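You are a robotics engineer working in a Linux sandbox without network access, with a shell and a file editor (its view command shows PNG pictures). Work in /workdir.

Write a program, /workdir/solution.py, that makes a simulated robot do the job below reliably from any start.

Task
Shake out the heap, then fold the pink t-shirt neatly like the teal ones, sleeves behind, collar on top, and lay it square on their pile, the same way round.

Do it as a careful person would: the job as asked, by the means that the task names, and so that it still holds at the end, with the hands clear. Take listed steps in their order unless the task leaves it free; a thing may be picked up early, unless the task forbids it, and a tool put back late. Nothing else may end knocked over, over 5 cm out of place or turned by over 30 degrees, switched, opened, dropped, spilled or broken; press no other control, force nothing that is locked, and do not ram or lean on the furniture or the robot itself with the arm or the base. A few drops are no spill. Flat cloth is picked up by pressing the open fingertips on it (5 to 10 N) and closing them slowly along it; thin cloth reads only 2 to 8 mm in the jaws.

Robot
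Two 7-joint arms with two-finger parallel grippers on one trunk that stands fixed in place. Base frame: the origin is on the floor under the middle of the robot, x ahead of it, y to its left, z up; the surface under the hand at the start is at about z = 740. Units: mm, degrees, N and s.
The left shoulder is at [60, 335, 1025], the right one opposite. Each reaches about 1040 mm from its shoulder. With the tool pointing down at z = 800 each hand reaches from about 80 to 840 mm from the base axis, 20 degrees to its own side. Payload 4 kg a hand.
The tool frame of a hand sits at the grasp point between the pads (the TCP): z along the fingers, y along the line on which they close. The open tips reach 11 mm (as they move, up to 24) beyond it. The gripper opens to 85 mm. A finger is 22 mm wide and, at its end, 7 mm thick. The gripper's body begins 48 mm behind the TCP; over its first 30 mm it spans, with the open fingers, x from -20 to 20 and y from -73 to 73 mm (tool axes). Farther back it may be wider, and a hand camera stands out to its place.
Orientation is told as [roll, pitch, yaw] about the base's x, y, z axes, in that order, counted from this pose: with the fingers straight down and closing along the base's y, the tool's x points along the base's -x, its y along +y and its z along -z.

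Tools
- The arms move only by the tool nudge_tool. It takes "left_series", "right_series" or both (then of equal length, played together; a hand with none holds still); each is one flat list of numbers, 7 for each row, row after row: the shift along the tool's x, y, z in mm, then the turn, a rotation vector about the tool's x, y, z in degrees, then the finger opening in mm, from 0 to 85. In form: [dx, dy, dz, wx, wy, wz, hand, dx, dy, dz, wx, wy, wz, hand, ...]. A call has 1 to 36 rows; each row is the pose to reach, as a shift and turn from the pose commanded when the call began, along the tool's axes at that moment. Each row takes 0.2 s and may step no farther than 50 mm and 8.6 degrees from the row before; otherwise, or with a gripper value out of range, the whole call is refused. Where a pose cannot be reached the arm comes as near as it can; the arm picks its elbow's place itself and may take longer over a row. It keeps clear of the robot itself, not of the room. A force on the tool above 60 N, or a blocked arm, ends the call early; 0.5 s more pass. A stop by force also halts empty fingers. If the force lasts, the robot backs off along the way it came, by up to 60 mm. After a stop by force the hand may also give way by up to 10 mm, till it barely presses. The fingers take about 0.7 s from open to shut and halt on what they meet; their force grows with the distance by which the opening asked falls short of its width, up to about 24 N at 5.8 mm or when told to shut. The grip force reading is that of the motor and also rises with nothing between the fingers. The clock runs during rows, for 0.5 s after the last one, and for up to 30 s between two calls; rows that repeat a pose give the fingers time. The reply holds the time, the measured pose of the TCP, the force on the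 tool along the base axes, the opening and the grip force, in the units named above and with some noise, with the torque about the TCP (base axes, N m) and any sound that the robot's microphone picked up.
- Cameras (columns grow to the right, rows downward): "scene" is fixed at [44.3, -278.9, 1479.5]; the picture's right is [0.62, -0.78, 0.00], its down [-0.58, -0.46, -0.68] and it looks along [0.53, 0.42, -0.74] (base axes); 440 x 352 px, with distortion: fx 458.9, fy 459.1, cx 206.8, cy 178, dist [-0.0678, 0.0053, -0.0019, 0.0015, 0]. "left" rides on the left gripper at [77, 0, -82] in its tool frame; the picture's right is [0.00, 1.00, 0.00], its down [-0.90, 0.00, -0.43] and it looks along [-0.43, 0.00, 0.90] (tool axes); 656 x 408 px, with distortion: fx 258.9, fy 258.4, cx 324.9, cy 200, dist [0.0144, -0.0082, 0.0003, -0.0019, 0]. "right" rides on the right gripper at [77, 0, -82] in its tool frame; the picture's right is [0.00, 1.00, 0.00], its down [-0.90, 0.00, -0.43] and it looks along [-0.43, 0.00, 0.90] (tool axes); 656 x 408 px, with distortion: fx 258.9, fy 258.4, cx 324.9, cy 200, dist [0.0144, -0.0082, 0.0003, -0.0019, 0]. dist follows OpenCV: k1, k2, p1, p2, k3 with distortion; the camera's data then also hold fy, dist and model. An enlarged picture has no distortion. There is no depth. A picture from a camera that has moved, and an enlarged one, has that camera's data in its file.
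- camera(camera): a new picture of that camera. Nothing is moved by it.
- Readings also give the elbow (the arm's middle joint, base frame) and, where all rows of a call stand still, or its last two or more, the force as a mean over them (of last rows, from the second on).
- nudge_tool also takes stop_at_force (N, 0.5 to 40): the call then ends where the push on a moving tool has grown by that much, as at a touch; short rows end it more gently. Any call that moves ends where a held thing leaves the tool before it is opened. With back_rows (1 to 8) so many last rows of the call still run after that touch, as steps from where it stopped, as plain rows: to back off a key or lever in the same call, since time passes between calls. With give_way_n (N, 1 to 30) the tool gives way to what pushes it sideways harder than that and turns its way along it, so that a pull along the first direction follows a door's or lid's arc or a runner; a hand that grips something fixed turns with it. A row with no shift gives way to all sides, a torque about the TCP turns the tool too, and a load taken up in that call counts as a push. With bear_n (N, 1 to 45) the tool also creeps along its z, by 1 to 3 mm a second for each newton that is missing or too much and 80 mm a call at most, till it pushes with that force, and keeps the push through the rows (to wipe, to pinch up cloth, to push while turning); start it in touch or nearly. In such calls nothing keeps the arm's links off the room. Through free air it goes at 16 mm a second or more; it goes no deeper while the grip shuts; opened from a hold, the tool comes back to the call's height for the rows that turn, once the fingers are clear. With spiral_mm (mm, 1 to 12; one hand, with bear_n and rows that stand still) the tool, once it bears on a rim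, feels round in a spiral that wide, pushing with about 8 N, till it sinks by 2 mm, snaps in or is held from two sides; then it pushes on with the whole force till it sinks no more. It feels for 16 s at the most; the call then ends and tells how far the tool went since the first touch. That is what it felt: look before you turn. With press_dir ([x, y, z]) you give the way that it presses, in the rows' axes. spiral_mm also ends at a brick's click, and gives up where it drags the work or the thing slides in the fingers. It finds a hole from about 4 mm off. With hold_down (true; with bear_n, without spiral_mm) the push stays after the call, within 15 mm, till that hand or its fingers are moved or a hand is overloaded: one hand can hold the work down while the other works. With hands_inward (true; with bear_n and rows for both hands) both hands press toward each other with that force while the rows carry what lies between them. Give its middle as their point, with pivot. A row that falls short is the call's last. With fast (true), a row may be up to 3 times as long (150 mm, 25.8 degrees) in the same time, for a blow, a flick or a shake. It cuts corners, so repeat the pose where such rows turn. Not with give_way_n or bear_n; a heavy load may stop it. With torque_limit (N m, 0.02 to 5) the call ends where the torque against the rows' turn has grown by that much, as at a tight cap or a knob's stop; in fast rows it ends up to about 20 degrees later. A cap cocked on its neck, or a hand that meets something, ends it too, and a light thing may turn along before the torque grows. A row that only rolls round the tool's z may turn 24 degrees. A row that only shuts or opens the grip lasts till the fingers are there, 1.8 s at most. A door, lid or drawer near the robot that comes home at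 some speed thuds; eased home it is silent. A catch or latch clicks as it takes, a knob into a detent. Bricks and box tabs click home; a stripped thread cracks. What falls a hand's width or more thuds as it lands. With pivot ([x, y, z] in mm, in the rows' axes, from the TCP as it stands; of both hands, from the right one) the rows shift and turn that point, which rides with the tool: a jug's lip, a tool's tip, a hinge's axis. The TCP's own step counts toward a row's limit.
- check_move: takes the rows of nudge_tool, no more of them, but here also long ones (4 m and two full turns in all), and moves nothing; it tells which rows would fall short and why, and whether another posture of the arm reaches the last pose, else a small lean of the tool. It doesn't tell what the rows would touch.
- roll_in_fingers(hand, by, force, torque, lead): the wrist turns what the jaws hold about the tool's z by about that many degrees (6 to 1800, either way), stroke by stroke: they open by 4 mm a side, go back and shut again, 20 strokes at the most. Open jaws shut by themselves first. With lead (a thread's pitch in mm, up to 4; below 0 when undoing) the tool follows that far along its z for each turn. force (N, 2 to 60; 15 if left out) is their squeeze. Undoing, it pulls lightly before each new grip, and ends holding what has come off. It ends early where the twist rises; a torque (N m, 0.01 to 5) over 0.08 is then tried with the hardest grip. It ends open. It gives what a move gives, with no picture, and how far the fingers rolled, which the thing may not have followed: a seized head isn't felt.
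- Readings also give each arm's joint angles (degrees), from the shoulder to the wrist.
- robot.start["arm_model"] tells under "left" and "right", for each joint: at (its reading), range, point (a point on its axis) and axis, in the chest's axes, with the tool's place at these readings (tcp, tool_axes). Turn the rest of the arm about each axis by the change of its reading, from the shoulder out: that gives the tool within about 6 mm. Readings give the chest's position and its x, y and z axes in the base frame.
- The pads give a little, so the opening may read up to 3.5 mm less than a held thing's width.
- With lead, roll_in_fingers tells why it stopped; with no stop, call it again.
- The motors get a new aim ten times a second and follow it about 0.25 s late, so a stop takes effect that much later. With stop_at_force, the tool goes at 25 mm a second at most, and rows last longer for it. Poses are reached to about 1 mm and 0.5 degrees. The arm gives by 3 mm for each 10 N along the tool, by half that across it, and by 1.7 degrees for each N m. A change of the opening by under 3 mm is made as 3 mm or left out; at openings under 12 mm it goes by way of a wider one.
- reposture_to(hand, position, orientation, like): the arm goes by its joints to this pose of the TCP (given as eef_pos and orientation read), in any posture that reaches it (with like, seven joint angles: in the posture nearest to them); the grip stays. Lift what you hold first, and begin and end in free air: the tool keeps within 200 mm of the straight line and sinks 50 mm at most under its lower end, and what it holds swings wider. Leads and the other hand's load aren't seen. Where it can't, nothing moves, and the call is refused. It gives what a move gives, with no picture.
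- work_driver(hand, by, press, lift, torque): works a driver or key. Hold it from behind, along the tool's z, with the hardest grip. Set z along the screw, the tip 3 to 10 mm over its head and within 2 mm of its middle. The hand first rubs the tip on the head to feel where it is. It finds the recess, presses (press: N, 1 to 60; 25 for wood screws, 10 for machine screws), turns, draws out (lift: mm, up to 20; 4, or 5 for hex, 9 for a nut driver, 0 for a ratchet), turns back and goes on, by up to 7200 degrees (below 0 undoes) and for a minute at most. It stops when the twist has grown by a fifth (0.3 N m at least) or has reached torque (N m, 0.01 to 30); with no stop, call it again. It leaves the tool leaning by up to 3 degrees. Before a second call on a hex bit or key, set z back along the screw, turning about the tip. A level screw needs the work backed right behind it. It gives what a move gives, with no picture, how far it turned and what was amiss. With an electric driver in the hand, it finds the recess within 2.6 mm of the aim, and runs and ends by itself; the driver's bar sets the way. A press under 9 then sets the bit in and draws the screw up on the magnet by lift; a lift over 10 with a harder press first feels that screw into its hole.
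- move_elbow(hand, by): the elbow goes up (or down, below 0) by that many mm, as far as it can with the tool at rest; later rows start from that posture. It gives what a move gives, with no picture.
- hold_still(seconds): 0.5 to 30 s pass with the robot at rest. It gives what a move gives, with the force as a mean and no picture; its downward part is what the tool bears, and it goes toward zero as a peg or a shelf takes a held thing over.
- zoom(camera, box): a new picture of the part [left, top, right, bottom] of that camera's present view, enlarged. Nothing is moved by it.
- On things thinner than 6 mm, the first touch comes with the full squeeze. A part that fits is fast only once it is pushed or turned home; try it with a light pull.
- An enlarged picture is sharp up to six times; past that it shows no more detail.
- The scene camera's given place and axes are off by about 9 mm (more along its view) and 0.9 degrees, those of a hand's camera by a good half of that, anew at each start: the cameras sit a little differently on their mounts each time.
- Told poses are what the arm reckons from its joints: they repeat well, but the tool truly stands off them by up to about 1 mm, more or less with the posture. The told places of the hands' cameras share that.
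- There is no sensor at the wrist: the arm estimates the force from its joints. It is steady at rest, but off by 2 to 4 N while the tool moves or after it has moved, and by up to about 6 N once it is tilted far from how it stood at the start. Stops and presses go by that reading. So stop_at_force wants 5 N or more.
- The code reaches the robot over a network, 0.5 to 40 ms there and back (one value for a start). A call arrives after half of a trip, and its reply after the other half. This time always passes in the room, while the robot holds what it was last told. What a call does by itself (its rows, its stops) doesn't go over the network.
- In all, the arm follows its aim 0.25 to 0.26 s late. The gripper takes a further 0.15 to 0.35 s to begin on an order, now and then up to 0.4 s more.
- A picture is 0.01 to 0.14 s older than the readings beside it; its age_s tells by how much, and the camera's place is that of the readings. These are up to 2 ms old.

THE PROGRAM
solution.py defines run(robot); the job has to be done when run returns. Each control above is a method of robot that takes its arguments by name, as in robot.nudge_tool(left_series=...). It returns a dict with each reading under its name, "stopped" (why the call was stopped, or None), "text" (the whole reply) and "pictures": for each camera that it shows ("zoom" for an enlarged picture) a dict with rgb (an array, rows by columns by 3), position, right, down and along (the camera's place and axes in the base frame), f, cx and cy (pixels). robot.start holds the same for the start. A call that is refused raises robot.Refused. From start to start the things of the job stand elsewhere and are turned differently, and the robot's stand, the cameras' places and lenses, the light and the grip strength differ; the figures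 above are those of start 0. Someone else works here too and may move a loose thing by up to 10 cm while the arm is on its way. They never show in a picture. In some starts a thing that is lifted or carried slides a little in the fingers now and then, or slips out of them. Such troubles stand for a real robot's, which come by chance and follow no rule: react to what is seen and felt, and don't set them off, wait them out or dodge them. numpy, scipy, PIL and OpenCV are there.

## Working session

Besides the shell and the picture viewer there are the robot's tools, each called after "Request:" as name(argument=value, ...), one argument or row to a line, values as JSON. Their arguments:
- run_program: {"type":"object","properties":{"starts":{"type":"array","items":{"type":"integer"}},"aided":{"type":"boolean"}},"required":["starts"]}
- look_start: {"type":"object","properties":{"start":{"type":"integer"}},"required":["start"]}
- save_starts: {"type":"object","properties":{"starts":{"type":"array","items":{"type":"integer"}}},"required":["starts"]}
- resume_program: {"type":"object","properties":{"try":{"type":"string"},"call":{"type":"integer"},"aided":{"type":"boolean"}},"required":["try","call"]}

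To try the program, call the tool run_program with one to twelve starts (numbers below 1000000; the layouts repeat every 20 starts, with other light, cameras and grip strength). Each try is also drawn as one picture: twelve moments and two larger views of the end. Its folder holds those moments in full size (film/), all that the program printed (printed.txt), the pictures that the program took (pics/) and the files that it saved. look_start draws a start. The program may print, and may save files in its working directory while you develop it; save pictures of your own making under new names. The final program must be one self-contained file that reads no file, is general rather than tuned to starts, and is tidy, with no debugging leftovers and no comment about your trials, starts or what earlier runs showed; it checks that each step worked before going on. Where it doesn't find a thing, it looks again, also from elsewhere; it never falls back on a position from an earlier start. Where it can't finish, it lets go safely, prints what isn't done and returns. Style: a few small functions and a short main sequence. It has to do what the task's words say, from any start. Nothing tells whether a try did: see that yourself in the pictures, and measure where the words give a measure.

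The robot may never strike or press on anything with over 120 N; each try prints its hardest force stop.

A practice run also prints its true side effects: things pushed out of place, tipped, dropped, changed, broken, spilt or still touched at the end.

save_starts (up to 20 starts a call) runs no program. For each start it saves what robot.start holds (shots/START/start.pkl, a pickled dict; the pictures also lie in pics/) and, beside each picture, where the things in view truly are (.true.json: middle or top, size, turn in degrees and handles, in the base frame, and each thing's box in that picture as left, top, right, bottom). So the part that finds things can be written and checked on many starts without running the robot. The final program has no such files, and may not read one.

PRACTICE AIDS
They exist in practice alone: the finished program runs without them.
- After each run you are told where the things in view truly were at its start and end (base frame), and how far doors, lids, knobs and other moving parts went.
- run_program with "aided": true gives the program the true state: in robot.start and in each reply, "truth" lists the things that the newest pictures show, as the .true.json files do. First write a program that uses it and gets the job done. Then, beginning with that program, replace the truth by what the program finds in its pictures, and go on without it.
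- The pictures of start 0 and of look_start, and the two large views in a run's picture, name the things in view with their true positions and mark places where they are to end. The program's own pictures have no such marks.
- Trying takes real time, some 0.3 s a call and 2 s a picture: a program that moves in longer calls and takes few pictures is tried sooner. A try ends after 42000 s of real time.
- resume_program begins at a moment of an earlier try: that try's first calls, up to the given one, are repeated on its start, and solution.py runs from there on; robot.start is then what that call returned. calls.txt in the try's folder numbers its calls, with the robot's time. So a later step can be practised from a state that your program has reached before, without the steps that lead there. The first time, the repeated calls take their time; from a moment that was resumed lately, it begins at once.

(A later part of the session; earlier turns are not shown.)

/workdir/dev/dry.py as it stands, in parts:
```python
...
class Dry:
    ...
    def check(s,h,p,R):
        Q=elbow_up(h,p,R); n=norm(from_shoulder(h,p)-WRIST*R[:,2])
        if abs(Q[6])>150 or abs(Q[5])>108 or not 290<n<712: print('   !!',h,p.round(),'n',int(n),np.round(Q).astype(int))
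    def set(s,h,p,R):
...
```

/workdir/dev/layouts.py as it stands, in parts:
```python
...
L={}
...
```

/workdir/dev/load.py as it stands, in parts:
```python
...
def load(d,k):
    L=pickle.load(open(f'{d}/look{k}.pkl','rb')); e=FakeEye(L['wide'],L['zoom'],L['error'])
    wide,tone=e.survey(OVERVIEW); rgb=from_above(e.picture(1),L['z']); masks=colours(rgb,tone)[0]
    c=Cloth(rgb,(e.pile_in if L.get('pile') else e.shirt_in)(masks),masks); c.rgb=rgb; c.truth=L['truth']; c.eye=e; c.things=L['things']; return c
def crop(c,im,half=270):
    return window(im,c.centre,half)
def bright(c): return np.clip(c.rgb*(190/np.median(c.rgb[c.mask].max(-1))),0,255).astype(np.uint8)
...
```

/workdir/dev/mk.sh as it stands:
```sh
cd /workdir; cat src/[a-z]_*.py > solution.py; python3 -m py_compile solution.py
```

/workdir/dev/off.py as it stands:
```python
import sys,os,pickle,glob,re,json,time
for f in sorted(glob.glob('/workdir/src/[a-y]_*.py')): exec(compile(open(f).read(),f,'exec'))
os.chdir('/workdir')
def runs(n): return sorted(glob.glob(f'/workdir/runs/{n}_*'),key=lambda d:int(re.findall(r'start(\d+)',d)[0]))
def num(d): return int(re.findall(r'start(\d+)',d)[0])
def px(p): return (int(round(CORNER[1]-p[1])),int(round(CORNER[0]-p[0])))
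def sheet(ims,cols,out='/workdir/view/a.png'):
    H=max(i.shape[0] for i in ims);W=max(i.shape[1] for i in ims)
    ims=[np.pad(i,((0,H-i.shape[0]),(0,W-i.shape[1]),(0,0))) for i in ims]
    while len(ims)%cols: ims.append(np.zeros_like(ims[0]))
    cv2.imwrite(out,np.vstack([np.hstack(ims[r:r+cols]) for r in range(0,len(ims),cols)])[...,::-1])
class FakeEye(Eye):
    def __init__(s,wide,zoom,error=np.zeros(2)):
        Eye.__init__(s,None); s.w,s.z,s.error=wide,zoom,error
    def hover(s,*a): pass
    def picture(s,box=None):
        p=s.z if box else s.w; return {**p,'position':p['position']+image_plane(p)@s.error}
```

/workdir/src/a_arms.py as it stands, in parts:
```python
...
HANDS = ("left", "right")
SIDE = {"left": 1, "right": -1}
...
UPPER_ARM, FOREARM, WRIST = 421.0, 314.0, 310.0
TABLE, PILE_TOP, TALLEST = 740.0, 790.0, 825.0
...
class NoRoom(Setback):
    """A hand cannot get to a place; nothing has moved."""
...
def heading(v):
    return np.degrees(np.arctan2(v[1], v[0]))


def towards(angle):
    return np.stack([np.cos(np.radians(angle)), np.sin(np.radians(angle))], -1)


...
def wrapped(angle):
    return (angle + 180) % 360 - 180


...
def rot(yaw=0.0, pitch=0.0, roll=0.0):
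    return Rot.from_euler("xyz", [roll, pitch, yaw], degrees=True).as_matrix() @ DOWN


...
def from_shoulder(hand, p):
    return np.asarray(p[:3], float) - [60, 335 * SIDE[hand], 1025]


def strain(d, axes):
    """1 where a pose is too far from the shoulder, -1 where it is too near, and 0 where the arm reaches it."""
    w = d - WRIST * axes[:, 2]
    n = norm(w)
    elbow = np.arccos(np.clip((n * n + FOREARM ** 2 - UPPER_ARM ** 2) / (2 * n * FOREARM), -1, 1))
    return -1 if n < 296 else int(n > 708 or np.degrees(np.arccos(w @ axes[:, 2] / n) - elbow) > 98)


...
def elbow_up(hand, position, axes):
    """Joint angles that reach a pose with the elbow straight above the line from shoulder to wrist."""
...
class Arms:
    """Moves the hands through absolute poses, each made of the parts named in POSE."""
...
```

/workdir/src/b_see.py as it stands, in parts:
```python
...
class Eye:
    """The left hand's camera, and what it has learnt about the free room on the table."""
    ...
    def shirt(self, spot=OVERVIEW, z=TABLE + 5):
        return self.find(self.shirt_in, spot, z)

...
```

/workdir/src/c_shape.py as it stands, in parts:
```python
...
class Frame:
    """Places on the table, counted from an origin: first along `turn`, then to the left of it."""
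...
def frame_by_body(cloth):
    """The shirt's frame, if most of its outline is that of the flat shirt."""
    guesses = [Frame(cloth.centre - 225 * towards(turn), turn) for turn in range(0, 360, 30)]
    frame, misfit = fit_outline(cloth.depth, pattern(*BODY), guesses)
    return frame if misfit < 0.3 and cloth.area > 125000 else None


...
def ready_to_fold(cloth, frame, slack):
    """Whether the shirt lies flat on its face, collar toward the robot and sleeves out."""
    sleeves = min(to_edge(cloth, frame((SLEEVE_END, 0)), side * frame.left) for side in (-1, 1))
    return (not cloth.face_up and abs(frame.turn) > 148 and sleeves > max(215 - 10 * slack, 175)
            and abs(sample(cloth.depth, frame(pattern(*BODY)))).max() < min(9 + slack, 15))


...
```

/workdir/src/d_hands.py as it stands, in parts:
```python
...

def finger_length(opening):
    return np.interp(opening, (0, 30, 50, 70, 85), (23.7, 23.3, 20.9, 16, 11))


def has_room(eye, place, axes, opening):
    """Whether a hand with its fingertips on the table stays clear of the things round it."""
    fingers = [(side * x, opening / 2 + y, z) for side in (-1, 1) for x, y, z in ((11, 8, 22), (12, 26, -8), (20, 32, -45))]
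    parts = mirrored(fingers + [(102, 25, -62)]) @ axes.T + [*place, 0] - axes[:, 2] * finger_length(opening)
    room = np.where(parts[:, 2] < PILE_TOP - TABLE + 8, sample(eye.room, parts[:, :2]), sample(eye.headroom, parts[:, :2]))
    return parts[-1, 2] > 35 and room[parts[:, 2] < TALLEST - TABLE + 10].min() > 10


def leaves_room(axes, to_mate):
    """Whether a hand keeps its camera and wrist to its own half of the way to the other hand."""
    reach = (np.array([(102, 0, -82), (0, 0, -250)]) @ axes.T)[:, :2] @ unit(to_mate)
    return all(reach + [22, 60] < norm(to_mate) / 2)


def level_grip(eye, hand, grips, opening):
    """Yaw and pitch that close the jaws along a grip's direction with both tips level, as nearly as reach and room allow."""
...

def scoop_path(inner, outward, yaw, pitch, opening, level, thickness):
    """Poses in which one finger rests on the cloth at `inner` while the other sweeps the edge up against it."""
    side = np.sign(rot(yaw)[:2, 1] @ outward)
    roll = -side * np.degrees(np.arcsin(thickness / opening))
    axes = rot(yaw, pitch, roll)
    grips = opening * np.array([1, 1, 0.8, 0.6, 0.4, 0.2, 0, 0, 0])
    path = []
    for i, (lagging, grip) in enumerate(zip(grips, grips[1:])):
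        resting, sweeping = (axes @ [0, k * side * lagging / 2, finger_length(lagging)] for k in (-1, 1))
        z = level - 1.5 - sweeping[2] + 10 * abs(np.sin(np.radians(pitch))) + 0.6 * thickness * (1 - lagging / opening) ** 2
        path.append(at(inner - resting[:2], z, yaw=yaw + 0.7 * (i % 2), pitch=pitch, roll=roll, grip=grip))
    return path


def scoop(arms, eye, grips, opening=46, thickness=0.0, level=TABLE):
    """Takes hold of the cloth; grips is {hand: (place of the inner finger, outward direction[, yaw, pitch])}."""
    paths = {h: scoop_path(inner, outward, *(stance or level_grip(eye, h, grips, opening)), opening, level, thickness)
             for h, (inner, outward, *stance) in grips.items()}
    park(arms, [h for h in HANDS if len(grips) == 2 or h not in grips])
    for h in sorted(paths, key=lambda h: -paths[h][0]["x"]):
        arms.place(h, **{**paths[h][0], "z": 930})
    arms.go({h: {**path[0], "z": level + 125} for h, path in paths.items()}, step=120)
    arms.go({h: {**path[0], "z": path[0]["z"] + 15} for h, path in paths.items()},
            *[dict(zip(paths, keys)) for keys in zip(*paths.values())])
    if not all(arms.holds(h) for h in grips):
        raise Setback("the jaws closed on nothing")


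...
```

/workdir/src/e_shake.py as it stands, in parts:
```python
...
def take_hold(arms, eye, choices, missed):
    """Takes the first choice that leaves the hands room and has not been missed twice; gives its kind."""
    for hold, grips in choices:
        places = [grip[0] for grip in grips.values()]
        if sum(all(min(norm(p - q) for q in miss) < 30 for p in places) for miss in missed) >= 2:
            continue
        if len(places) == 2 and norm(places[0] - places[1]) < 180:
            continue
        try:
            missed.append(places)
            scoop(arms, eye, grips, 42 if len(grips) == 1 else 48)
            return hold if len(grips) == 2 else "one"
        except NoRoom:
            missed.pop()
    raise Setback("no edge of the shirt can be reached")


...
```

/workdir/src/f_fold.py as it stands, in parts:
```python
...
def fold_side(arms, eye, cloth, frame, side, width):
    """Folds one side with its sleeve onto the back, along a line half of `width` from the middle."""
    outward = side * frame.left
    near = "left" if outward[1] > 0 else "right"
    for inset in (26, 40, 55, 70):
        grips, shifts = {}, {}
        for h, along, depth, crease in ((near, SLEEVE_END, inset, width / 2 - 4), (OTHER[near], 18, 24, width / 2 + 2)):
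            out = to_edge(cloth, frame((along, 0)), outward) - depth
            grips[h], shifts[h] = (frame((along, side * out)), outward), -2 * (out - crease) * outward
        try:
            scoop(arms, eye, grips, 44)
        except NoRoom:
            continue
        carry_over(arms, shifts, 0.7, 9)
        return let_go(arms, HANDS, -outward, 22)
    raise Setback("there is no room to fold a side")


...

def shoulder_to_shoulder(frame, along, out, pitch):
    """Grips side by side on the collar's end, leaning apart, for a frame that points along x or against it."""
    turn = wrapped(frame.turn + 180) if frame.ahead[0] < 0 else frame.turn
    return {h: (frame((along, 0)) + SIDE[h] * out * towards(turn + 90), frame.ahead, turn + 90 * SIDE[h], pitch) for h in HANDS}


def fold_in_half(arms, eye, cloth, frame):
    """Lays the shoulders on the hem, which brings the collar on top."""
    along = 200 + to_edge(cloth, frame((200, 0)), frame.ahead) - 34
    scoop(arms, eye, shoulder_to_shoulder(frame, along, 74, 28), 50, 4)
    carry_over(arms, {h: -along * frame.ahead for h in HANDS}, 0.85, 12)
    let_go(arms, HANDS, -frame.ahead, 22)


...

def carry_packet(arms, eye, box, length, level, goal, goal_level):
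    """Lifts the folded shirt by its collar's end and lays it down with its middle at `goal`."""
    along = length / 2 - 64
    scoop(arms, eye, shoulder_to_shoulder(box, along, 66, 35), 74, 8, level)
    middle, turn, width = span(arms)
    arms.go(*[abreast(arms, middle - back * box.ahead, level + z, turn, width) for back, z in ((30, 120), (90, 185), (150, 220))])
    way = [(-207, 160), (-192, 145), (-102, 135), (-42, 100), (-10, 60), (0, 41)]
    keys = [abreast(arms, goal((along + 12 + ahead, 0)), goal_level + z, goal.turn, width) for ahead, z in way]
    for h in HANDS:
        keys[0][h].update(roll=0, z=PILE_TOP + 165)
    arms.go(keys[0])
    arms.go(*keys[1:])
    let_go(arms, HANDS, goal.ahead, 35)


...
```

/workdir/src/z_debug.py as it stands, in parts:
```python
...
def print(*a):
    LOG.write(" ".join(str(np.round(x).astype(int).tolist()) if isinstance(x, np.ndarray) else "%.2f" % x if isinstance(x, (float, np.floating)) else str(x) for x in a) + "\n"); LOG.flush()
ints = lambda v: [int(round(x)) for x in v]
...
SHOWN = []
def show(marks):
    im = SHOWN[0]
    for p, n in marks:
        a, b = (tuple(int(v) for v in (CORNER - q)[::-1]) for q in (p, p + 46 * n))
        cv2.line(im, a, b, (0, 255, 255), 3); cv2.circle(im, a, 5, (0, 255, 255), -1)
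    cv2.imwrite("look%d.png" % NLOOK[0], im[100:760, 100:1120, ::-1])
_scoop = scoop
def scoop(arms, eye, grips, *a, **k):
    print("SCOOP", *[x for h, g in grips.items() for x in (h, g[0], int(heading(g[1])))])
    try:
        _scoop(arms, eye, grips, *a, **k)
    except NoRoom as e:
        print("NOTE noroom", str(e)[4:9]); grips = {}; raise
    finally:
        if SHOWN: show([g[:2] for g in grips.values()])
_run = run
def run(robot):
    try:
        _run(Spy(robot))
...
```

```bash
cd /workdir; cat > /tmp/d1.py <<'E'
exec(open('/workdir/dev/dry.py').read())
exec(open('/workdir/dev/layouts.py').read().split("if __name__")[0])
def setup(f):
    r=Dry([f]); a=Arms(r); e=Eye(a); e.error=r.L['error']; return r,a,e,e.shirt()
for d,k in (('018_start13',7),('018_start13',6),('018_start5',7),('018_start14',7),('018_start14',6),('018_start5',6)):
    r,a,e,c=setup(f'runs/{d}/look{k}.pkl'); f=frame_by_body(c)
    print(d,k,f.origin.round(),round(f.turn),[ready_to_fold(c,f,s) for s in range(5)])
    for side in (1,-1):
        try:
            fold_side(a,e,c,f,side,189); print('  ok',[a.pose[h].round() for h in HANDS])
        except Setback as w: print('  ',side,w)
    fold_in_half(a,e,c,f)
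for s,T in L.items():
    P=T['teal1']; print(s,P['centre'],P['yaw']+90)
    carry_packet(a,e,Frame((640,-30),0),222,TABLE,Frame(P['centre'][:2],wrapped(P['yaw']+90)),PILE_TOP)
E
python3 /tmp/d1.py 2>&1 | cut -c1-170 | head -120
```

```text
018_start13 7 [730.  -8.] -176 [np.True_, np.True_, np.True_, np.True_, np.True_]
  ok [array([705., -24., 868., 145.,  24.,   0.,  22.]), array([ 416.,   32.,  868., -175.,   12.,    0.,   22.])]
  ok [array([429., -77., 866., 235.,   0.,   0.,  22.]), array([ 704.,    6.,  868., -155.,   18.,    0.,   22.])]
   !! right [ 321. -120.  763.] n 296 [ 19  37   0 135 -83  23 153]
   !! right [ 321. -120.  763.] n 296 [ 19  37   0 135 -83  23 155]
   !! right [ 326. -120.  764.] n 296 [ 18  37   0 135 -84  23 156]
   !! right [ 331. -121.  765.] n 296 [ 17  37   0 135 -86  24 160]
   !! right [ 336. -120.  765.] n 296 [ 17  38   0 135 -88  24 161]
   !! right [ 341. -120.  766.] n 296 [ 16  38   0 135 -90  25 165]
   !! right [ 346. -120.  766.] n 296 [ 15  38   0 135 -92  25 167]
   !! right [ 346. -120.  766.] n 296 [ 15  38   0 135 -92  25 168]
   !! right [ 352. -120.  809.] n 296 [ 14  30   0 135 -81  27 157]
018_start13 6 [723.  -5.] -175 [np.True_, np.True_, np.True_, np.True_, np.True_]
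  ok [array([698., -24., 868., 155.,  24.,   0.,  22.]), array([ 409.,   24.,  868., -175.,   12.,    0.,   22.])]
  ok [array([423., -99., 867., 245.,   6.,   0.,  22.]), array([ 696.,    8.,  868., -155.,   18.,    0.,   22.])]
   !! right [ 314. -123.  763.] n 296 [ 19  37   0 135 -79  23 151]
   !! right [ 319. -123.  764.] n 296 [ 18  37   0 135 -81  23 153]
   !! right [ 324. -123.  765.] n 296 [ 17  37   0 135 -82  24 156]
   !! right [ 329. -123.  765.] n 296 [ 17  37   0 135 -84  24 158]
   !! right [ 334. -123.  766.] n 296 [ 16  38   0 135 -87  25 162]
   !! right [ 339. -123.  766.] n 296 [ 16  38   0 135 -88  25 164]
   !! right [ 339. -123.  766.] n 296 [ 15  38   0 135 -89  25 165]
   !! right [ 346. -122.  810.] n 296 [ 14  30   0 135 -77  27 154]
018_start5 7 [737.   2.] 179 [np.True_, np.True_, np.True_, np.True_, np.True_]
  ok [array([713.,  -9., 868., 130.,  24.,   0.,  22.]), array([ 428.,   58.,  868., -180.,   12.,    0.,   22.])]
  ok [array([431., -47., 866., 180.,   0.,   0.,  22.]), array([ 710.,   17.,  868., -160.,   24.,    0.,   22.])]
   !! left [322.  91. 763.] n 296 [ 25  37   0 135 -94  21 156]
   !! left [322.  91. 763.] n 296 [ 25  37   0 135 -94  21 155]
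   !! left [327.  92. 764.] n 296 [ 24  37   0 135 -95  21 158]
   !! left [332.  93. 765.] n 296 [ 24  37   0 135 -97  22 160]
   !! left [337.  93. 765.] n 296 [ 22  38   0 135 -99  23 164]
   !! right [319. -74. 778.] n 296 [ 29  34   0 135 -94  20 150]
   !! left [353.  93. 810.] n 296 [ 20  30   0 135 -89  24 155]
   !! right [351. -77. 810.] n 296 [ 23  30   0 135 -94  23 157]
018_start14 7 [745. -19.] -178 [np.False_, np.False_, np.False_, np.True_, np.True_]
  ok [array([719., -39., 868., 153.,  24.,   0.,  22.]), array([ 437.,   -8.,  867., -177.,    6.,    0.,   22.])]
  ok [array([441., -55., 866., 183.,   0.,   0.,  22.]), array([ 718.,   -6.,  868., -147.,   24.,    0.,   22.])]
   !! right [ 330. -117.  778.] n 296 [ 19  35   0 135 -82  23 151]
   !! right [ 330. -117.  763.] n 296 [ 19  37   0 135 -88  23 157]
   !! right [ 330. -117.  763.] n 296 [ 18  38   0 135 -88  23 158]
   !! right [ 335. -118.  764.] n 296 [ 18  38   0 135 -89  23 160]
   !! right [ 340. -118.  765.] n 296 [ 17  38   0 135 -91  24 163]
   !! right [ 345. -118.  765.] n 296 [ 17  38   0 135 -93  24 165]
   !! right [ 350. -118.  766.] n 296 [ 16  38   0 135 -95  25 169]
   !! right [ 355. -118.  766.] n 296 [ 15  38   0 135 -96  25 170]
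   !! right [ 355. -118.  766.] n 296 [ 15  38   0 135 -97  26 172]
   !! right [ 362. -118.  810.] n 298 [ 14  31   0 135 -83  27 157]
018_start14 6 [729. -28.] 179 [np.True_, np.True_, np.True_, np.True_, np.True_]
  ok [array([703., -41., 868., 140.,  24.,   0.,  22.]), array([ 424.,   40.,  866., -180.,    0.,    0.,   22.])]
  ok [array([426., -80., 868., 130., -12.,   0.,  22.]), array([ 704.,  -10.,  868., -160.,   18.,    0.,   22.])]
   !! left [311.  60. 778.] n 296 [ 32  34   0 135 -97  19 152]
   !! right [ 329. -108.  766.] n 296 [ 21  37   0 135 -89  21 154]
   !! right [ 334. -108.  766.] n 296 [ 21  37   0 135 -91  22 156]
   !! right [ 334. -108.  766.] n 296 [ 21  37   0 135 -91  22 156]
   !! left [342.  62. 810.] n 296 [ 27  30   0 135 -97  22 156]
018_start5 6 [740.  49.] -173 [np.False_, np.False_, np.True_, np.True_, np.True_]
  ok [array([719.,  23., 868., 158.,  18.,   0.,  22.]), array([ 429.,   39.,  868., -172.,   12.,    0.,   22.])]
  ok [array([441., -20., 866., 188.,   0.,   0.,  22.]), array([ 711.,   65.,  868., -142.,   24.,    0.,   22.])]
   !! right [344. -85. 822.] n 304 [ 20  29   0 134 -79  26 150]
   !! right [344. -85. 778.] n 297 [ 20  37   0 135 -98  26 172]
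   !! right [354. -85. 765.] n 307 [ 20  40   0 133 -98  27 174]
   !! right [359. -84. 765.] n 310 [ 19  40   0 133 -98  26 172]
   !! right [364. -84. 766.] n 317 [ 19  40   0 132 -94  26 170]
   !! right [369. -84. 766.] n 320 [ 19  40   0 131 -94  26 168]
   !! right [369. -84. 766.] n 321 [ 19  40   0 131 -92  26 168]
0 [403.0, 333.0, 779.0] 5.0
   !! left [249. 399. 955.] n 348 [-55  11   0 126 -23  72 152]
   !! left [264. 401. 935.] n 346 [-53  15   0 126 -25  68 152]
1 [417.0, 257.0, 779.0] 6.0
2 [461.0, 344.0, 779.0] -6.0
   !! left [322. 439. 955.] n 436 [-45  22   0 109 -22  78 151]
   !! left [337. 437. 935.] n 436 [-44  25   0 109 -23  75 151]
3 [447.0, 236.0, 779.0] -8.0
4 [416.0, 388.0, 779.0] -5.0
   !! left [297. 444. 955.] n 423 [-49  21   0 111 -20  78 152]
   !! left [275. 480. 955.] n 436 [-55  22   0 109 -17  80 157]
   !! left [290. 479. 935.] n 435 [-53  25   0 109 -19  77 156]
   !! left [320. 476. 932.] n 449 [-49  27   0 106 -20  77 154]
   !! left [350. 474. 928.] n 465 [-46  29   0 103 -22  77 151]
5 [419.0, 442.0, 779.0] 12.0
   !! left [258. 489. 955.] n 407 [-64  19   0 114 -22  77 152]
   !! left [272. 492. 935.] n 407 [-62  22   0 115 -23  73 152]
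6 [480.0, 283.0, 779.0] 5.0
7 [448.0, 325.0, 779.0] 22.0
8 [422.0, 273.0, 779.0] 13.0
9 [444.0, 331.0, 779.0] -30.0
   !! left [386. 403. 956.] n 499 [-29  30   0  96 -19  85 151]
   !! left [371. 438. 955.] n 506 [-34  31   0  94 -16  87 156]
   !! left [356. 474. 955.] n 516 [-38  32   0  92 -13  89 161]
   !! left [369. 466. 935.] n 515 [-36  34   0  92 -14  86 160]
   !! left [395. 451. 932.] n 526 [-33  36   0  90 -16  87 157]
   !! left [421. 436. 928.] n 539 [-30  37   0  87 -17  87 155]
   !! left [447. 421. 925.] n 553 [-27  40   0  83 -19  87 152]
   !! left [472. 406. 907.] n 565 [-24  43   0  81 -20  86 150]
10 [431.0, 280.0, 779.0] -9.0
   !! left [297. 382. 955.] n 390 [-40  17   0 118 -23  75 151]
   !! left [312. 379. 935.] n 390 [-38  20   0 118 -25  71 151]
11 [497.0, 285.0, 779.0] -4.0
12 [484.0, 264.0, 779.0] 11.0
13 [404.0, 338.0, 779.0] -10.0
   !! left [296. 406. 955.] n 406 [-43  18   0 115 -21  77 152]
   !! left [272. 442. 955.] n 414 [-50  19   0 113 -18  79 157]
   !! left [287. 439. 935.] n 412 [-48  22   0 113 -19  75 157]
   !! left [316. 434. 932.] n 427 [-44  24   0 111 -21  75 154]
   !! left [346. 429. 928.] n 443 [-41  27   0 107 -22  75 151]
14 [420.0, 350.0, 779.0] 2.0
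   !! left [269. 424. 955.] n 381 [-53  15   0 120 -22  75 152]
   !! left [284. 425. 935.] n 380 [-51  19   0 120 -24  71 152]
15 [456.0, 294.0, 779.0] -33.0
   !! left [390. 406. 955.] n 510 [-28  31   0  93 -18  87 153]
   !! left [375. 441. 955.] n 517 [-32  32   0  92 -14  89 159]
   !! left [388. 433. 935.] n 517 [-30  34   0  92 -15  86 158]
   !! left [413. 417. 932.] n 529 [-27  36   0  89 -17  86 156]
   !! left [438. 400. 928.] n 543 [-25  38   0  86 -18  87 153]
   !! left [463. 384. 925.] n 558 [-22  40   0  82 -20  87 150]
16 [411.0, 373.0, 779.0] -2.0
   !! left [291. 421. 955.] n 399 [-48  18   0 116 -22  76 151]
   !! left [266. 458. 955.] n 410 [-55  19   0 114 -19  78 156]
   !! left [281. 457. 935.] n 409 [-53  22   0 114 -20  74 155]
   !! left [311. 456. 932.] n 424 [-50  24   0 111 -22  74 153]
```

```bash
cd /workdir; cat > /tmp/d2.py <<'E'
exec(open('/workdir/dev/load.py').read())
s=pickle.load(open('shots/0/start.pkl','rb'))
m=s['arm_model']['left']; print([j['range'] for j in (m['joints'] if isinstance(m,dict) and 'joints' in m else m)])
for h,y in (('left',74),('left',20),('left',130),('right',-120)):
  for yaw,p in ((90,28),(270,-6),(270,-12),(250,-8),(285,-8)):
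    out=[]
    for x,z in ((315,764),(350,764),(520,930),(720,778)):
        R=rot(yaw*SIDE[h],p); P=np.array([x,y,z]); out.append((int(norm(from_shoulder(h,P)-WRIST*R[:,2])),strain(from_shoulder(h,P),R),int(elbow_up(h,P,R)[6])))
    print(h,y,yaw,p,out)
E
python3 /tmp/d2.py; grep -E "q7" runs/013_start4/log.txt runs/011_start4/log.txt | cut -c1-220 | tail -30
```

```text
Traceback (most recent call last):
  File "/tmp/d2.py", line 3, in <module>
    m=s['arm_model']['left']; print([j['range'] for j in (m['joints'] if isinstance(m,dict) and 'joints' in m else m)])
                                     ~^^^^^^^^^
TypeError: string indices must be integers, not 'str'
```

```bash
cd /workdir; sed -i "s/^m=s.*/print(str(s['arm_model']['left'])[:1100])/" /tmp/d2.py; python3 /tmp/d2.py; tail -22 runs/013_start4/log.txt | cut -c1-250
```

```text
{'at': [-1.06, 18.22, -36.8, 84.86, 10.93, 80.56, 143.83], 'range': [[-175.0, 175.0], [-126.0, 126.0], [-175.0, 175.0], [2.0, 145.0], [-175.0, 175.0], [-117.0, 117.0], [-175.0, 175.0]], 'point': [[60.0, 330.0, -128.4], [59.9, 335.4, 0.0], [125.6, 343.0, 199.8], [187.8, 339.0, 400.9], [350.3, 212.5, 367.8], [434.5, 150.7, 350.4], [434.4, 150.6, 182.9]], 'axis': [[0.0, 0.0, -1.0], [-0.0185, 0.9998, 0.0], [0.3127, 0.0058, 0.9498], [0.5541, 0.8111, -0.1873], [0.7964, -0.582, -0.1643], [0.59, 0.8074, -0.0003], [-0.0004, -0.0001, -1.0]], 'slides': [False, False, False, False, False, False, False], 'tcp': [434.3, 150.6, 40.9], 'tool_axes': [[-1.0, -0.0003, 0.0004], [-0.0003, 1.0, -0.0001], [-0.0004, -0.0001, -1.0]]}
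left 74 90 28 [(280, -1, -5), (312, 0, 163), (506, 0, 96), (670, 0, 94)]
left 74 270 -6 [(345, 0, -115), (372, 0, -114), (556, 0, -113), (701, 0, -107)]
left 74 270 -12 [(324, 0, -77), (352, 0, -85), (541, 0, -106), (690, 0, -102)]
left 74 250 -8 [(351, 0, -85), (378, 0, -86), (564, 0, -91), (712, 1, -86)]
left 74 285 -8 [(331, 0, -123), (357, 0, -124), (542, 0, -127), (687, 0, -121)]
left 20 90 28 [(306, 0, -13), (336, 0, 155), (521, 0, 90), (681, 0, 88)]
left 20 270 -6 [(383, 0, -126), (407, 0, -124), (580, 0, -119), (720, 1, -112)]
left 20 270 -12 [(359, 0, -98), (385, 0, -101), (563, 0, -112), (708, 1, -107)]
left 20 250 -8 [(387, 0, -97), (412, 0, -96), (587, 0, -96), (730, 1, -91)]
left 20 285 -8 [(369, 0, -139), (393, 0, -137), (566, 0, -133), (706, 0, -125)]
left 130 90 28 [(262, -1, 1), (296, 0, 168), (497, 0, 103), (663, 0, 99)]
left 130 270 -6 [(311, 0, -99), (340, 0, -102), (535, 0, -107), (684, 0, -102)]
left 130 270 -12 [(294, -1, -54), (325, 0, -68), (524, 0, -99), (677, 0, -96)]
left 130 250 -8 [(319, 0, -71), (349, 0, -75), (545, 0, -84), (697, 0, -81)]
left 130 285 -8 [(297, 0, -97), (326, 0, -107), (522, 0, -120), (671, 0, -115)]
right -120 90 28 [(264, -1, 0), (298, 0, 167), (498, 0, 102), (664, 0, 98)]
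right -120 270 -6 [(317, 0, -102), (345, 0, -104), (538, 0, -108), (687, 0, -103)]
right -120 270 -12 [(299, 0, -58), (329, 0, -71), (526, 0, -101), (679, 0, -97)]
right -120 250 -8 [(324, 0, -74), (354, 0, -77), (548, 0, -86), (699, 0, -82)]
right -120 285 -8 [(302, 0, -102), (331, 0, -110), (525, 0, -122), (674, 0, -116)]
  place r 160.5  [469.5, -280.6, 1040.0] [ 8. 15. -0. 90.  0. 75. -8.] [6, 15, -1, 90, 0, 75, -7]
  place l 164.8  [470.0, 280.6, 1039.7] [ 8. 15. -0. 90.  0. 75. -8.] [7, 15, 1, 90, 0, 75, -6]
  place r 170.4  [710.1, -99.6, 920.2] [  5.  64.  -0.  32. -35.  89.  91.] [4, 64, -2, 33, -33, 88, 91]
  place l 175.8  [707.1, 46.7, 919.5] [  9.  63.  -0.  35. -36.  84.  86.] [9, 63, -1, 34, -35, 84, 86]
  rows 1 real 2 dt 2.0 clock 177.8  ('l', [707.0, 46.7, 849.6], 70.4, [2.5, -3.7, -1.5], [8, 66, -2, 42, -35, 75, 91]) ('r', [710.6, -98.6, 849.6], 70.0, [-0.4, -1.9, 2.3], [4, 69, -1, 36, -35, 84, 96])
  rows 10 real 75 dt 3.6 clock 181.4  ('l', [673.2, 51.6, 769.9], 6.0, [3.1, -1.8, 1.0], [7, 67, -3, 56, -37, 63, 101]) ('r', [678.0, -105.4, 771.7], 6.4, [-0.2, -1.6, 7.1], [3, 68, -3, 53, -35, 69, 105])
  rows 7 real 66 dt 2.7 clock 184.1  ('l', [522.0, 48.4, 959.4], 6.0, [1.6, -2.5, -0.9], [9, 34, -5, 87, -38, 62, 97]) ('r', [528.1, -110.8, 959.8], 6.4, [-0.3, -1.8, 1.3], [3, 35, -3, 86, -36, 69, 104])
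  rows 12 real 95 dt 3.6 clock 187.7  ('l', [273.4, 478.1, 948.0], 6.0, [1.2, -2.8, -0.8], [-47, 23, 11, 109, -20, 81, 162]) ('r', [259.9, 319.6, 950.6], 6.4, [0.1, -1.7, -0.3], [73, 35, 7, 87, -31, 28, 40])
  rows 9 real 63 dt 2.3 clock 190.0  ('l', [480.7, 460.4, 829.9], 6.0, [0.3, -2.0, -1.8], [-32, 48, 7, 87, -32, 73, 149]) ('r', [466.3, 302.2, 831.0], 6.4, [-1.1, -1.2, 0.0], [47, 55, -4, 70, -35, 30, 64])
  rows 6 real 43 dt 2.5 clock 192.5  ('l', [513.6, 458.8, 924.6], 34.8, [2.0, -1.4, -0.7], [-30, 43, 6, 77, -30, 86, 139]) ('r', [500.2, 300.7, 925.7], 35.2, [-0.6, -1.8, 0.5], [47, 51, 1, 59, -31, 45, 56])
  rows 2 real 1 dt 0.9 clock 193.4  ('r', [500.3, 179.7, 959.8], 35.2, [-0.3, -1.7, 1.8], [36, 38, -3, 79, -35, 43, 69])
  rows 1 real 1 dt 0.7 clock 194.1  ('l', [513.0, 518.8, 957.4], 34.8, [1.4, -3.7, -2.4], [-34, 46, 8, 65, -29, 97, 140])
  place r 198.6  [470.9, -280.1, 1040.6] [ 8. 15. -0. 90.  0. 75. -8.] [7, 15, 0, 90, 0, 75, -7]
  place l 205.1  [305.5, 388.4, 1129.8] [-22. -24.   0. 113.  -9.  71.  23.] [-22, -24, 1, 113, -8, 71, 24]
  rows 1 real 2 dt 1.5 clock 206.6  ('l', [305.5, 388.5, 1129.7], 85.2, [1.2, -4.3, 1.4], [-22, -24, 1, 113, -8, 71, 24])
    {'centre': [415.0, 380.0, 804.0], 'top_z': 825.0, 'own_corners': [[491.0, 407.0, 795.0], [474.0, 365.0, 799.0], [467.0, 400.0, 813.0], [443.0, 465.0, 800.0]], 'lies_open': 0.27, 'neck': [524.0, 378.0, 791.0]}
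  place l 209.2  [470.1, 279.8, 1039.3] [ 8. 15. -0. 90.  0. 75. -8.] [6, 15, 0, 90, 0, 75, -7]
  rows 3 real 2 dt 2.1 clock 211.3  ('l', [300.9, 499.9, 1101.5], 85.2, [2.4, -2.7, 1.2], [-17, -3, 17, 99, 1, 84, 34])
  place r 218.6  [377.1, 128.3, 860.6] [ 31.  47.   0. 122.  65. -57. -12.] [29, 47, -2, 122, 66, -56, -11]
  rows 1 real 2 dt 1.5 clock 220.1  ('r', [377.1, 128.2, 860.4], 85.2, [-0.4, -2.3, -0.8], [29, 47, -2, 122, 66, -56, -11])
```

```bash
cd /workdir; python3 - <<'E'
s=open('src/d_hands.py').read()
a=s.index('def leaves_room'); b=s.index('def scoop_path')
s=s[:a]+'''def stances(eye, hand, inner, outward, opening, liked_yaw):
    """The stances in which a hand can close its jaws about along `outward` with both tips level, with their costs and bulk."""
    found = []
    for swing, pitch, flip in itertools.product(range(-60, 61, 10), range(-42, 43, 6), (-90, 90)):
        yaw = 140 * SIDE[hand] + wrapped(heading(outward) + swing + flip - 140 * SIDE[hand])
        axes, middle = rot(yaw, pitch), inner + towards(heading(outward) + swing) * opening / 2
        place = [*middle, TABLE] - 24 * axes[:, 2]
        if (not any(strain(from_shoulder(hand, place) * k, axes) for k in (0.98, 1.008))
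                and has_room(eye, middle, axes, opening) and abs(elbow_up(hand, place, axes)[6]) < 150):
            cost = abs(swing) + abs(pitch) / 2 + abs(yaw - liked_yaw) / 6
            found.append((cost, (inner, outward, yaw, pitch), place + HAND_BULK @ axes.T))
    return sorted(found, key=lambda stance: stance[0])[:60]


def with_stances(eye, grips, opening):
    """Adds the best yaw and pitch to each grip ({hand: (place of the inner finger, outward direction)})."""
    turn = wrapped(heading(grips["left"][0] - grips["right"][0]) - 90) if len(grips) == 2 else None
    options = [stances(eye, h, *grip, opening, 180 * SIDE[h] if turn is None else turn + 90 * SIDE[h]) for h, grip in grips.items()]
    for choice in sorted(itertools.product(*options), key=lambda choice: sum(stance[0] for stance in choice)):
        if turn is None or norm(choice[0][2][:, None] - choice[1][2], axis=-1).min() > 112:
            return {h: stance[1] for h, stance in zip(grips, choice)}
    raise NoRoom("the hands have no room to take hold")


'''+s[b:]
s=s.replace('''def finger_length(opening):''','''HAND_BULK = np.array([(0, 0, -60), (62, 0, -82), (0, 0, -150), (0, 0, -230), (0, 0, -310)])


def finger_length(opening):''')
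s=s.replace('''def scoop(arms, eye, grips, opening=46, thickness=0.0, level=TABLE):
    """Takes hold of the cloth; grips is {hand: (place of the inner finger, outward direction[, yaw, pitch])}."""
    paths = {h: scoop_path(inner, outward, *(stance or level_grip(eye, h, grips, opening)), opening, level, thickness)
             for h, (inner, outward, *stance) in grips.items()}''','''def scoop(arms, grips, opening, thickness=0.0, level=TABLE):
    """Takes hold of the cloth; grips is {hand: (place of the inner finger, outward direction, yaw, pitch)}."""
    paths = {h: scoop_path(*grip, opening, level, thickness) for h, grip in grips.items()}''')
open('src/d_hands.py','w').write(s)
s=open('src/e_shake.py').read()
s=s.replace('''            missed.append(places)
            scoop(arms, eye, grips, 42 if len(grips) == 1 else 48)
            return hold if len(grips) == 2 else "one"
        except NoRoom:
            missed.pop()
''','''            grips = with_stances(eye, grips, 46)
        except NoRoom:
            continue
        missed.append(places)
        scoop(arms, grips, 46)
        return hold if len(grips) == 2 else "one"
''')
open('src/e_shake.py','w').write(s)
s=open('src/f_fold.py').read()
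s=s.replace('''            scoop(arms, eye, grips, 44)
        except NoRoom:
            continue
''','''            grips = with_stances(eye, grips, 44)
        except NoRoom:
            continue
        scoop(arms, grips, 44)
''')
a=s.index('def shoulder_to_shoulder'); b=s.index('def fold_in_half')
s=s[:a]+'''def side_by_side(middle, outward, half_width, turn, yaw, pitch):
    """Grips on either side of `middle` for hands that face along `turn` and mirror each other."""
    return {h: (middle + SIDE[h] * half_width * towards(turn + 90), outward, turn + SIDE[h] * yaw, pitch) for h in HANDS}


'''+s[b:]
s=s.replace("scoop(arms, eye, shoulder_to_shoulder(frame, along, 74, 28), 50, 4)","scoop(arms, side_by_side(frame((along, 0)), frame.ahead, 74, wrapped(frame.turn + 180), 270, -8), 50, 4)")
s=s.replace("scoop(arms, eye, shoulder_to_shoulder(box, along, 66, 35), 74, 8, level)","scoop(arms, side_by_side(box((along, 0)), box.ahead, 66, box.turn, 90, 35), 74, 8, level)")
s=s.replace("def fold_in_half(arms, eye, ","def fold_in_half(arms, ").replace("    fold_in_half(arms, eye, ","    fold_in_half(arms, ").replace("carry_packet(arms, eye, ","carry_packet(arms, ")
open('src/f_fold.py','w').write(s)
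s=open('src/z_debug.py').read()
a=s.index('_scoop = scoop'); b=s.index('_run = run')
s=s[:a]+'''_scoop = scoop
def scoop(arms, grips, *a, **k):
    print("SCOOP", *[x for h, g in grips.items() for x in (h, g[0], int(heading(g[1])), ints(g[2:]))])
    if SHOWN: show([g[:2] for g in grips.values()])
    return _scoop(arms, grips, *a, **k)
_with = with_stances
def with_stances(eye, grips, opening):
    try:
        return _with(eye, grips, opening)
    except NoRoom:
        print("NOTE noroom", *[g[0] for g in grips.values()]); raise
'''+s[b:]
open('src/z_debug.py','w').write(s)
s=open('dev/dry.py').read().replace('abs(Q[6])>150','abs(Q[6])>163'); open('dev/dry.py','w').write(s)
E
sed -i 's/fold_in_half(a,e,/fold_in_half(a,/; s/carry_packet(a,e,/carry_packet(a,/; s/; print(s,P.*//' /tmp/d1.py; sh dev/mk.sh; time python3 /tmp/d1.py 2>&1 | cut -c1-170 | head -60
```

```text
018_start13 7 [730.  -8.] -176 [np.True_, np.True_, np.True_, np.True_, np.True_]
  ok [array([702., -24., 868., 155.,  30.,   0.,  22.]), array([ 416.,   32.,  868., -175.,   12.,    0.,   22.])]
  ok [array([429., -77., 866., 235.,   0.,   0.,  22.]), array([ 701.,    9.,  868., -175.,   24.,    0.,   22.])]
018_start13 6 [723.  -5.] -175 [np.True_, np.True_, np.True_, np.True_, np.True_]
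  ok [array([693., -24., 868., 165.,  36.,   0.,  22.]), array([ 409.,   24.,  868., -175.,   12.,    0.,   22.])]
  ok [array([423., -99., 867., 245.,   6.,   0.,  22.]), array([ 694.,   10.,  868., -175.,   24.,    0.,   22.])]
018_start5 7 [737.   2.] 179 [np.True_, np.True_, np.True_, np.True_, np.True_]
  ok [array([713.,  -9., 868., 130.,  24.,   0.,  22.]), array([ 428.,   58.,  868., -180.,   12.,    0.,   22.])]
  ok [array([429., -47., 867., 180.,   6.,   0.,  22.]), array([ 706.,   20.,  868., -180.,   36.,    0.,   22.])]
018_start14 7 [745. -19.] -178 [np.False_, np.False_, np.False_, np.True_, np.True_]
  ok [array([719., -39., 868., 153.,  24.,   0.,  22.]), array([ 437.,   -8.,  867., -177.,    6.,    0.,   22.])]
  ok [array([441., -55., 866., 183.,   0.,   0.,  22.]), array([ 714.,   -1.,  868., -177.,   30.,    0.,   22.])]
018_start14 6 [729. -28.] 179 [np.True_, np.True_, np.True_, np.True_, np.True_]
  ok [array([703., -41., 868., 140.,  24.,   0.,  22.]), array([ 424.,   40.,  866., -180.,    0.,    0.,   22.])]
  ok [array([423., -76., 866., 120.,   0.,   0.,  22.]), array([ 701.,   -7.,  868., -180.,   24.,    0.,   22.])]
018_start5 6 [740.  49.] -173 [np.False_, np.False_, np.True_, np.True_, np.True_]
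  ok [array([714.,  19., 868., 188.,  30.,   0.,  22.]), array([ 429.,   39.,  868., -172.,   12.,    0.,   22.])]
  ok [array([439., -20., 867., 188.,   6.,   0.,  22.]), array([ 705.,   69.,  868., -172.,   36.,    0.,   22.])]
real	0m5.712s
user	0m5.701s
sys	0m0.323s
```

Request:
resume_program(
  try="018_start13",
  call=121,
  aided=true,
)

```text
start 13: the program ran to its end; ended at 380 s after 45 calls; force stops 0; side effects: none; picture: runs/019_start13/film.png
truly, at the start (base frame, mm): pink t-shirt middle [481.0, -35.0, 768.0], its own corners (two of the hem, then the upper outer ends) [[420.0, -9.0, 742.0], [438.0, -99.0, 742.0], [465.0, -130.0, 741.0], [447.0, 52.0, 741.0]], the middle of its top edge [577.0, -68.0, 742.0], 20% lying open; folded teal t-shirt middle [404.0, 338.0, 779.0], turned -100.0 degrees; folded teal t-shirt middle [414.0, 335.0, 758.0], turned -102.0 degrees; ironing pad middle [410.0, 342.0, 744.0], turned -101.0 degrees; washing tub middle [707.0, -375.0, 780.0], turned -179.0 degrees
truly, at the end (base frame, mm): pink t-shirt middle [507.0, 4.0, 748.0], its own corners (two of the hem, then the upper outer ends) [[717.0, 111.0, 751.0], [725.0, 11.0, 753.0], [401.0, 20.0, 770.0], [419.0, 114.0, 741.0]], the middle of its top edge [316.0, -45.0, 742.0], 61% lying open; folded teal t-shirt middle [404.0, 338.0, 779.0], turned -100.0 degrees; folded teal t-shirt middle [414.0, 335.0, 758.0], turned -102.0 degrees; ironing pad middle [410.0, 342.0, 744.0], turned -101.0 degrees
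```

```bash
cd /workdir; cut -c1-200 runs/019_start13/log.txt; python3 dev/looks.py 019 0.6 1,2,3,4 1
```

```text
  #1 rep t296+6.3 real6  l[440, 40, 1245] w85.1 F[0, 0, -2] e285 q7=59
  #2 nud t297+0.7 real1  l[440, 40, 1245] w85.1 F[0, 0, -2] e285 q7=59
  #4 rep t304+6.4 real6  l[399, 0, 1245] w85.1 F[1, 1, 0] e249 q7=-51
  #5 nud t304+0.7 real1  l[399, 0, 1245] w85.1 F[1, 1, 0] e248 q7=-51
  #7 rep t308+3.5 real3  l[358, 330, 1245] w85.1 F[-1, 1, 0] e338 q7=0
  #8 nud t308+0.7 real1  l[359, 329, 1245] w85.1 F[-1, 1, 0] e338 q7=0
LOOK 1 area 36 motif 0 open 0.99 [[710, 154, 742], [737, -168, 742], [403, -275, 749], [395, 168, 741], [308, -32, 742]] [[350, 157], [403, -275], [737, -168], [710, 154]] 767.00
NOTE pile [402, 339] -12.00 [212, 179]
  #11 rep t313+4.4 real4  l[359, -1, 1245] w85.1 F[-2, 2, 0] e265 q7=-57
  #12 nud t314+0.8 real1  l[359, 0, 1245] w85.1 F[-2, 2, 0] e265 q7=-57
LOOK 2 area 149 motif 0 open 0.99 [[710, 154, 742], [737, -168, 742], [403, -275, 749], [395, 168, 741], [308, -32, 742]] [[350, 157], [403, -275], [737, -168], [710, 154]] 767.00
SCOOP right [439, -239] -86 [-176, 12] left [721, -149] -86 [144, 24]
  #15 rep t319+5.3 real4  l[470, 430, 1040] w85.1 F[0, 0, 0] e359 q7=14
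  #16 rep t323+3.9 real4  l[701, -162, 930] w85.1 F[-1, 1, 0] e112 q7=-2
  #17 rep t326+2.6 real3  r[436, -262, 929] w24.0 F[-2, -1, 1] e-320 q7=-8
  #18 nud t328+2.1 real3  l[700, -162, 865] w44.5 F[0, 2, -1] e108 q7=-2 r[436, -261, 864] w44.0 F[0, 1, 0] e-307 q7=-10
  #19 nud t330+2.6 real35  l[713, -145, 768] w2.9 F[-1, 0, 5] e107 q7=-1 r[436, -240, 767] w2.4 F[2, -2, 8] e-261 q7=-13
  #20 nud t333+2.4 real41  l[707, -52, 778] w2.9 F[-1, 0, 1] e167 q7=4 r[418, 7, 778] w2.4 F[0, 0, 0] e-104 q7=-44
  #21 nud t335+2.4 real40  l[704, -18, 867] w22.1 F[-1, 0, 1] e203 q7=7 r[416, 40, 867] w22.4 F[0, 0, 1] e-131 q7=-46
  #22 nud t337+2.1 real4  r[416, -178, 960] w22.4 F[0, 0, 0] e-289 q7=-22
  #23 nud t338+1.1 real1  l[703, 199, 960] w22.1 F[-1, -1, 0] e343 q7=30
  #24 rep t341+3.0 real3  r[470, -290, 1040] w22.4 F[0, 1, 0] e-324 q7=-5
  #25 rep t344+2.9 real3  l[470, 430, 1040] w21.6 F[0, -1, 0] e362 q7=14
  #26 rep t348+4.2 real4  l[389, -30, 1245] w22.1 F[-1, 2, -1] e227 q7=-54
  #27 nud t350+1.5 real1  l[388, -30, 1245] w84.8 F[-1, 2, -1] e228 q7=-54
LOOK 3 area 105 motif 0 open 0.69 [[715, 152, 742], [732, -12, 767], [401, 19, 770], [395, 168, 741], [316, -45, 742]] [[367, 167], [320, -114], [738, -68], [715, 152]] 772.00
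NOTE sides 0.05 [69, 70, 70, 69, 68, 70, 75, 76, 76, 77, 78, 78, 78, 77, 76]
SCOOP left [415, 162] 94 [225, 18] right [706, 127] 94 [-175, 24]
  #30 rep t355+5.1 real5  l[470, 430, 1040] w84.8 F[0, 0, 2] e360 q7=14
  #31 rep t359+3.9 real4  r[696, 148, 931] w22.4 F[-2, 0, 0] e-89 q7=-42
  #32 rep t365+6.5 real6  l[395, 172, 930] w84.8 F[0, 0, -1] e260 q7=-99
  #33 nud t367+1.9 real2  l[394, 172, 865] w44.8 F[0, 0, 1] e224 q7=-106 r[696, 148, 865] w44.5 F[-1, -1, -1] e-78 q7=-43
  #34 nud t370+2.6 real36  l[410, 157, 768] w4.0 F[-1, 3, 12] e144 q7=-117 r[697, 129, 768] w2.4 F[-1, 1, 5] e-77 q7=-45
  #35 nud t373+2.9 real57  left hand out of reach, approached as far as the arm can: row 4 (row 4: the arm would meet the other arm; short by 10.0 mm and 0.0 degrees) l[417, 73, 845] w3.5 F[0, 2, 1] e
SETBACK the left hand did not arrive
  #36 nud t374+0.8 real11  l[417, 73, 845] w3.5 F[0, 2, 1] e91 q7=-85 r[700, 88, 802] w2.4 F[0, 0, 1] e-104 q7=-43
  #37 nud t375+1.5 real26  l[417, 73, 845] w29.6 F[0, 1, 1] e91 q7=-85 r[700, 88, 802] w30.4 F[0, 0, 1] e-104 q7=-43
  #38 nud t376+0.7 real4  left hand out of reach, approached as far as the arm can: row 1 (row 1: the arm would meet the other arm; short by 54.0 mm and 0.0 degrees) l[417, 73, 846] w29.6 F[0, 2, 1] e
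While letting go: the left hand did not arrive
  #39 nud t377+1.1 real1  l[417, 73, 846] w29.6 F[0, 2, 1] e92 q7=-85 r[700, 88, 802] w30.4 F[0, 0, 1] e-104 q7=-43
  #40 reposture_to REFUSED it found no way there; nothing moved
While letting go: it found no way there; nothing moved
  #40 nud t378+1.1 real1  l[417, 73, 846] w29.6 F[0, 2, 1] e92 q7=-85 r[700, 88, 802] w30.4 F[0, 0, 1] e-104 q7=-43
  #41 reposture_to REFUSED it found no way there; nothing moved
While letting go: it found no way there; nothing moved
  #41 nud t379+1.2 real1  l[417, 73, 846] w29.6 F[0, 2, 1] e92 q7=-85 r[700, 88, 802] w30.4 F[0, 1, 1] e-104 q7=-43
  #42 reposture_to REFUSED it found no way there; nothing moved
While letting go: it found no way there; nothing moved
  #42 nud t380+0.7 real1  left hand out of reach, approached as far as the arm can: row 1 (row 1: the arm would meet the other arm; short by 54.0 mm and 0.0 degrees) l[417, 73, 846] w29.6 F[0, 2, 1] e
Traceback (most recent call last):
  File "solution.py", line 1013, in run
    _run(Spy(robot))
    ~~~~^^^^^^^^^^^^
  File "solution.py", line 925, in run
    park(arms)
    ~~~~^^^^^^
  File "solution.py", line 200, in park
    arms.go({h: dict(z=max(z, 900))}, {h: at((x, y), 960, yaw=SIDE[h] * np.clip(SIDE[h] * arms.pose[h][3], 70, 220))}, step=120)
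    ~~~~~~~^^^^^^^^^^^^^^^^^^^^^^^^^^^^^^^^^^^^^^^^^^^^^^^^^^^^^^^^^^^^^^^^^^^^^^^^^^^^^^^^^^^^^^^^^^^^^^^^^^^^^^^^^^^^^^^^^^^^^
  File "solution.py", line 189, in go
    raise Setback(trouble)
<run_path>.Setback: the left hand did not arrive
```

View /workdir/view/a.png

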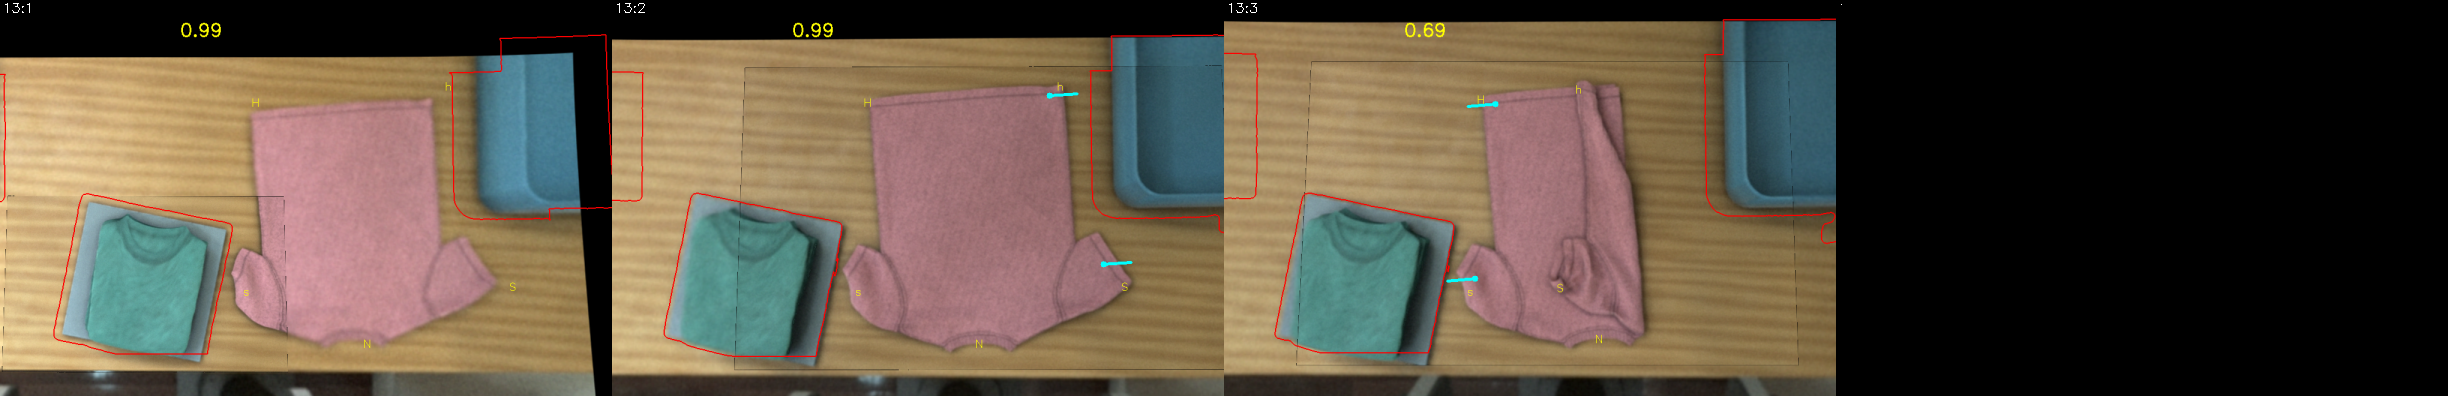

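```bash
cd /workdir; cat > /tmp/v1.py <<'E'
exec(open('/workdir/dev/load.py').read())
c=load('runs/019_start13',3); a=cv2.resize(crop(c,bright(c),240),None,fx=1.5,fy=1.5)
p=load('runs/019_start13',1); im=bright(p); im[abs(p.depth)<1.1]=(255,255,0)
T=p.things['folded teal t-shirt1']; f=Frame(T['centre'][:2],T['yaw']+90)
cv2.polylines(im,[np.array([px(q) for q in f([(114.5,94.5),(114.5,-94.5),(-114.5,-94.5),(-114.5,94.5)])])],True,(255,0,0))
b=cv2.resize(crop(p,im,160),None,fx=2.2,fy=2.2)
fs=sorted(glob.glob('runs/019_start13/film/*')); print(fs)
sheet([a,b],2)
E
python3 /tmp/v1.py
```

```text
Traceback (most recent call last):
  File "/tmp/v1.py", line 4, in <module>
    T=p.things['folded teal t-shirt1']; f=Frame(T['centre'][:2],T['yaw']+90)
      ~~~~~~~~^^^^^^^^^^^^^^^^^^^^^^^^
KeyError: 'folded teal t-shirt1'
```

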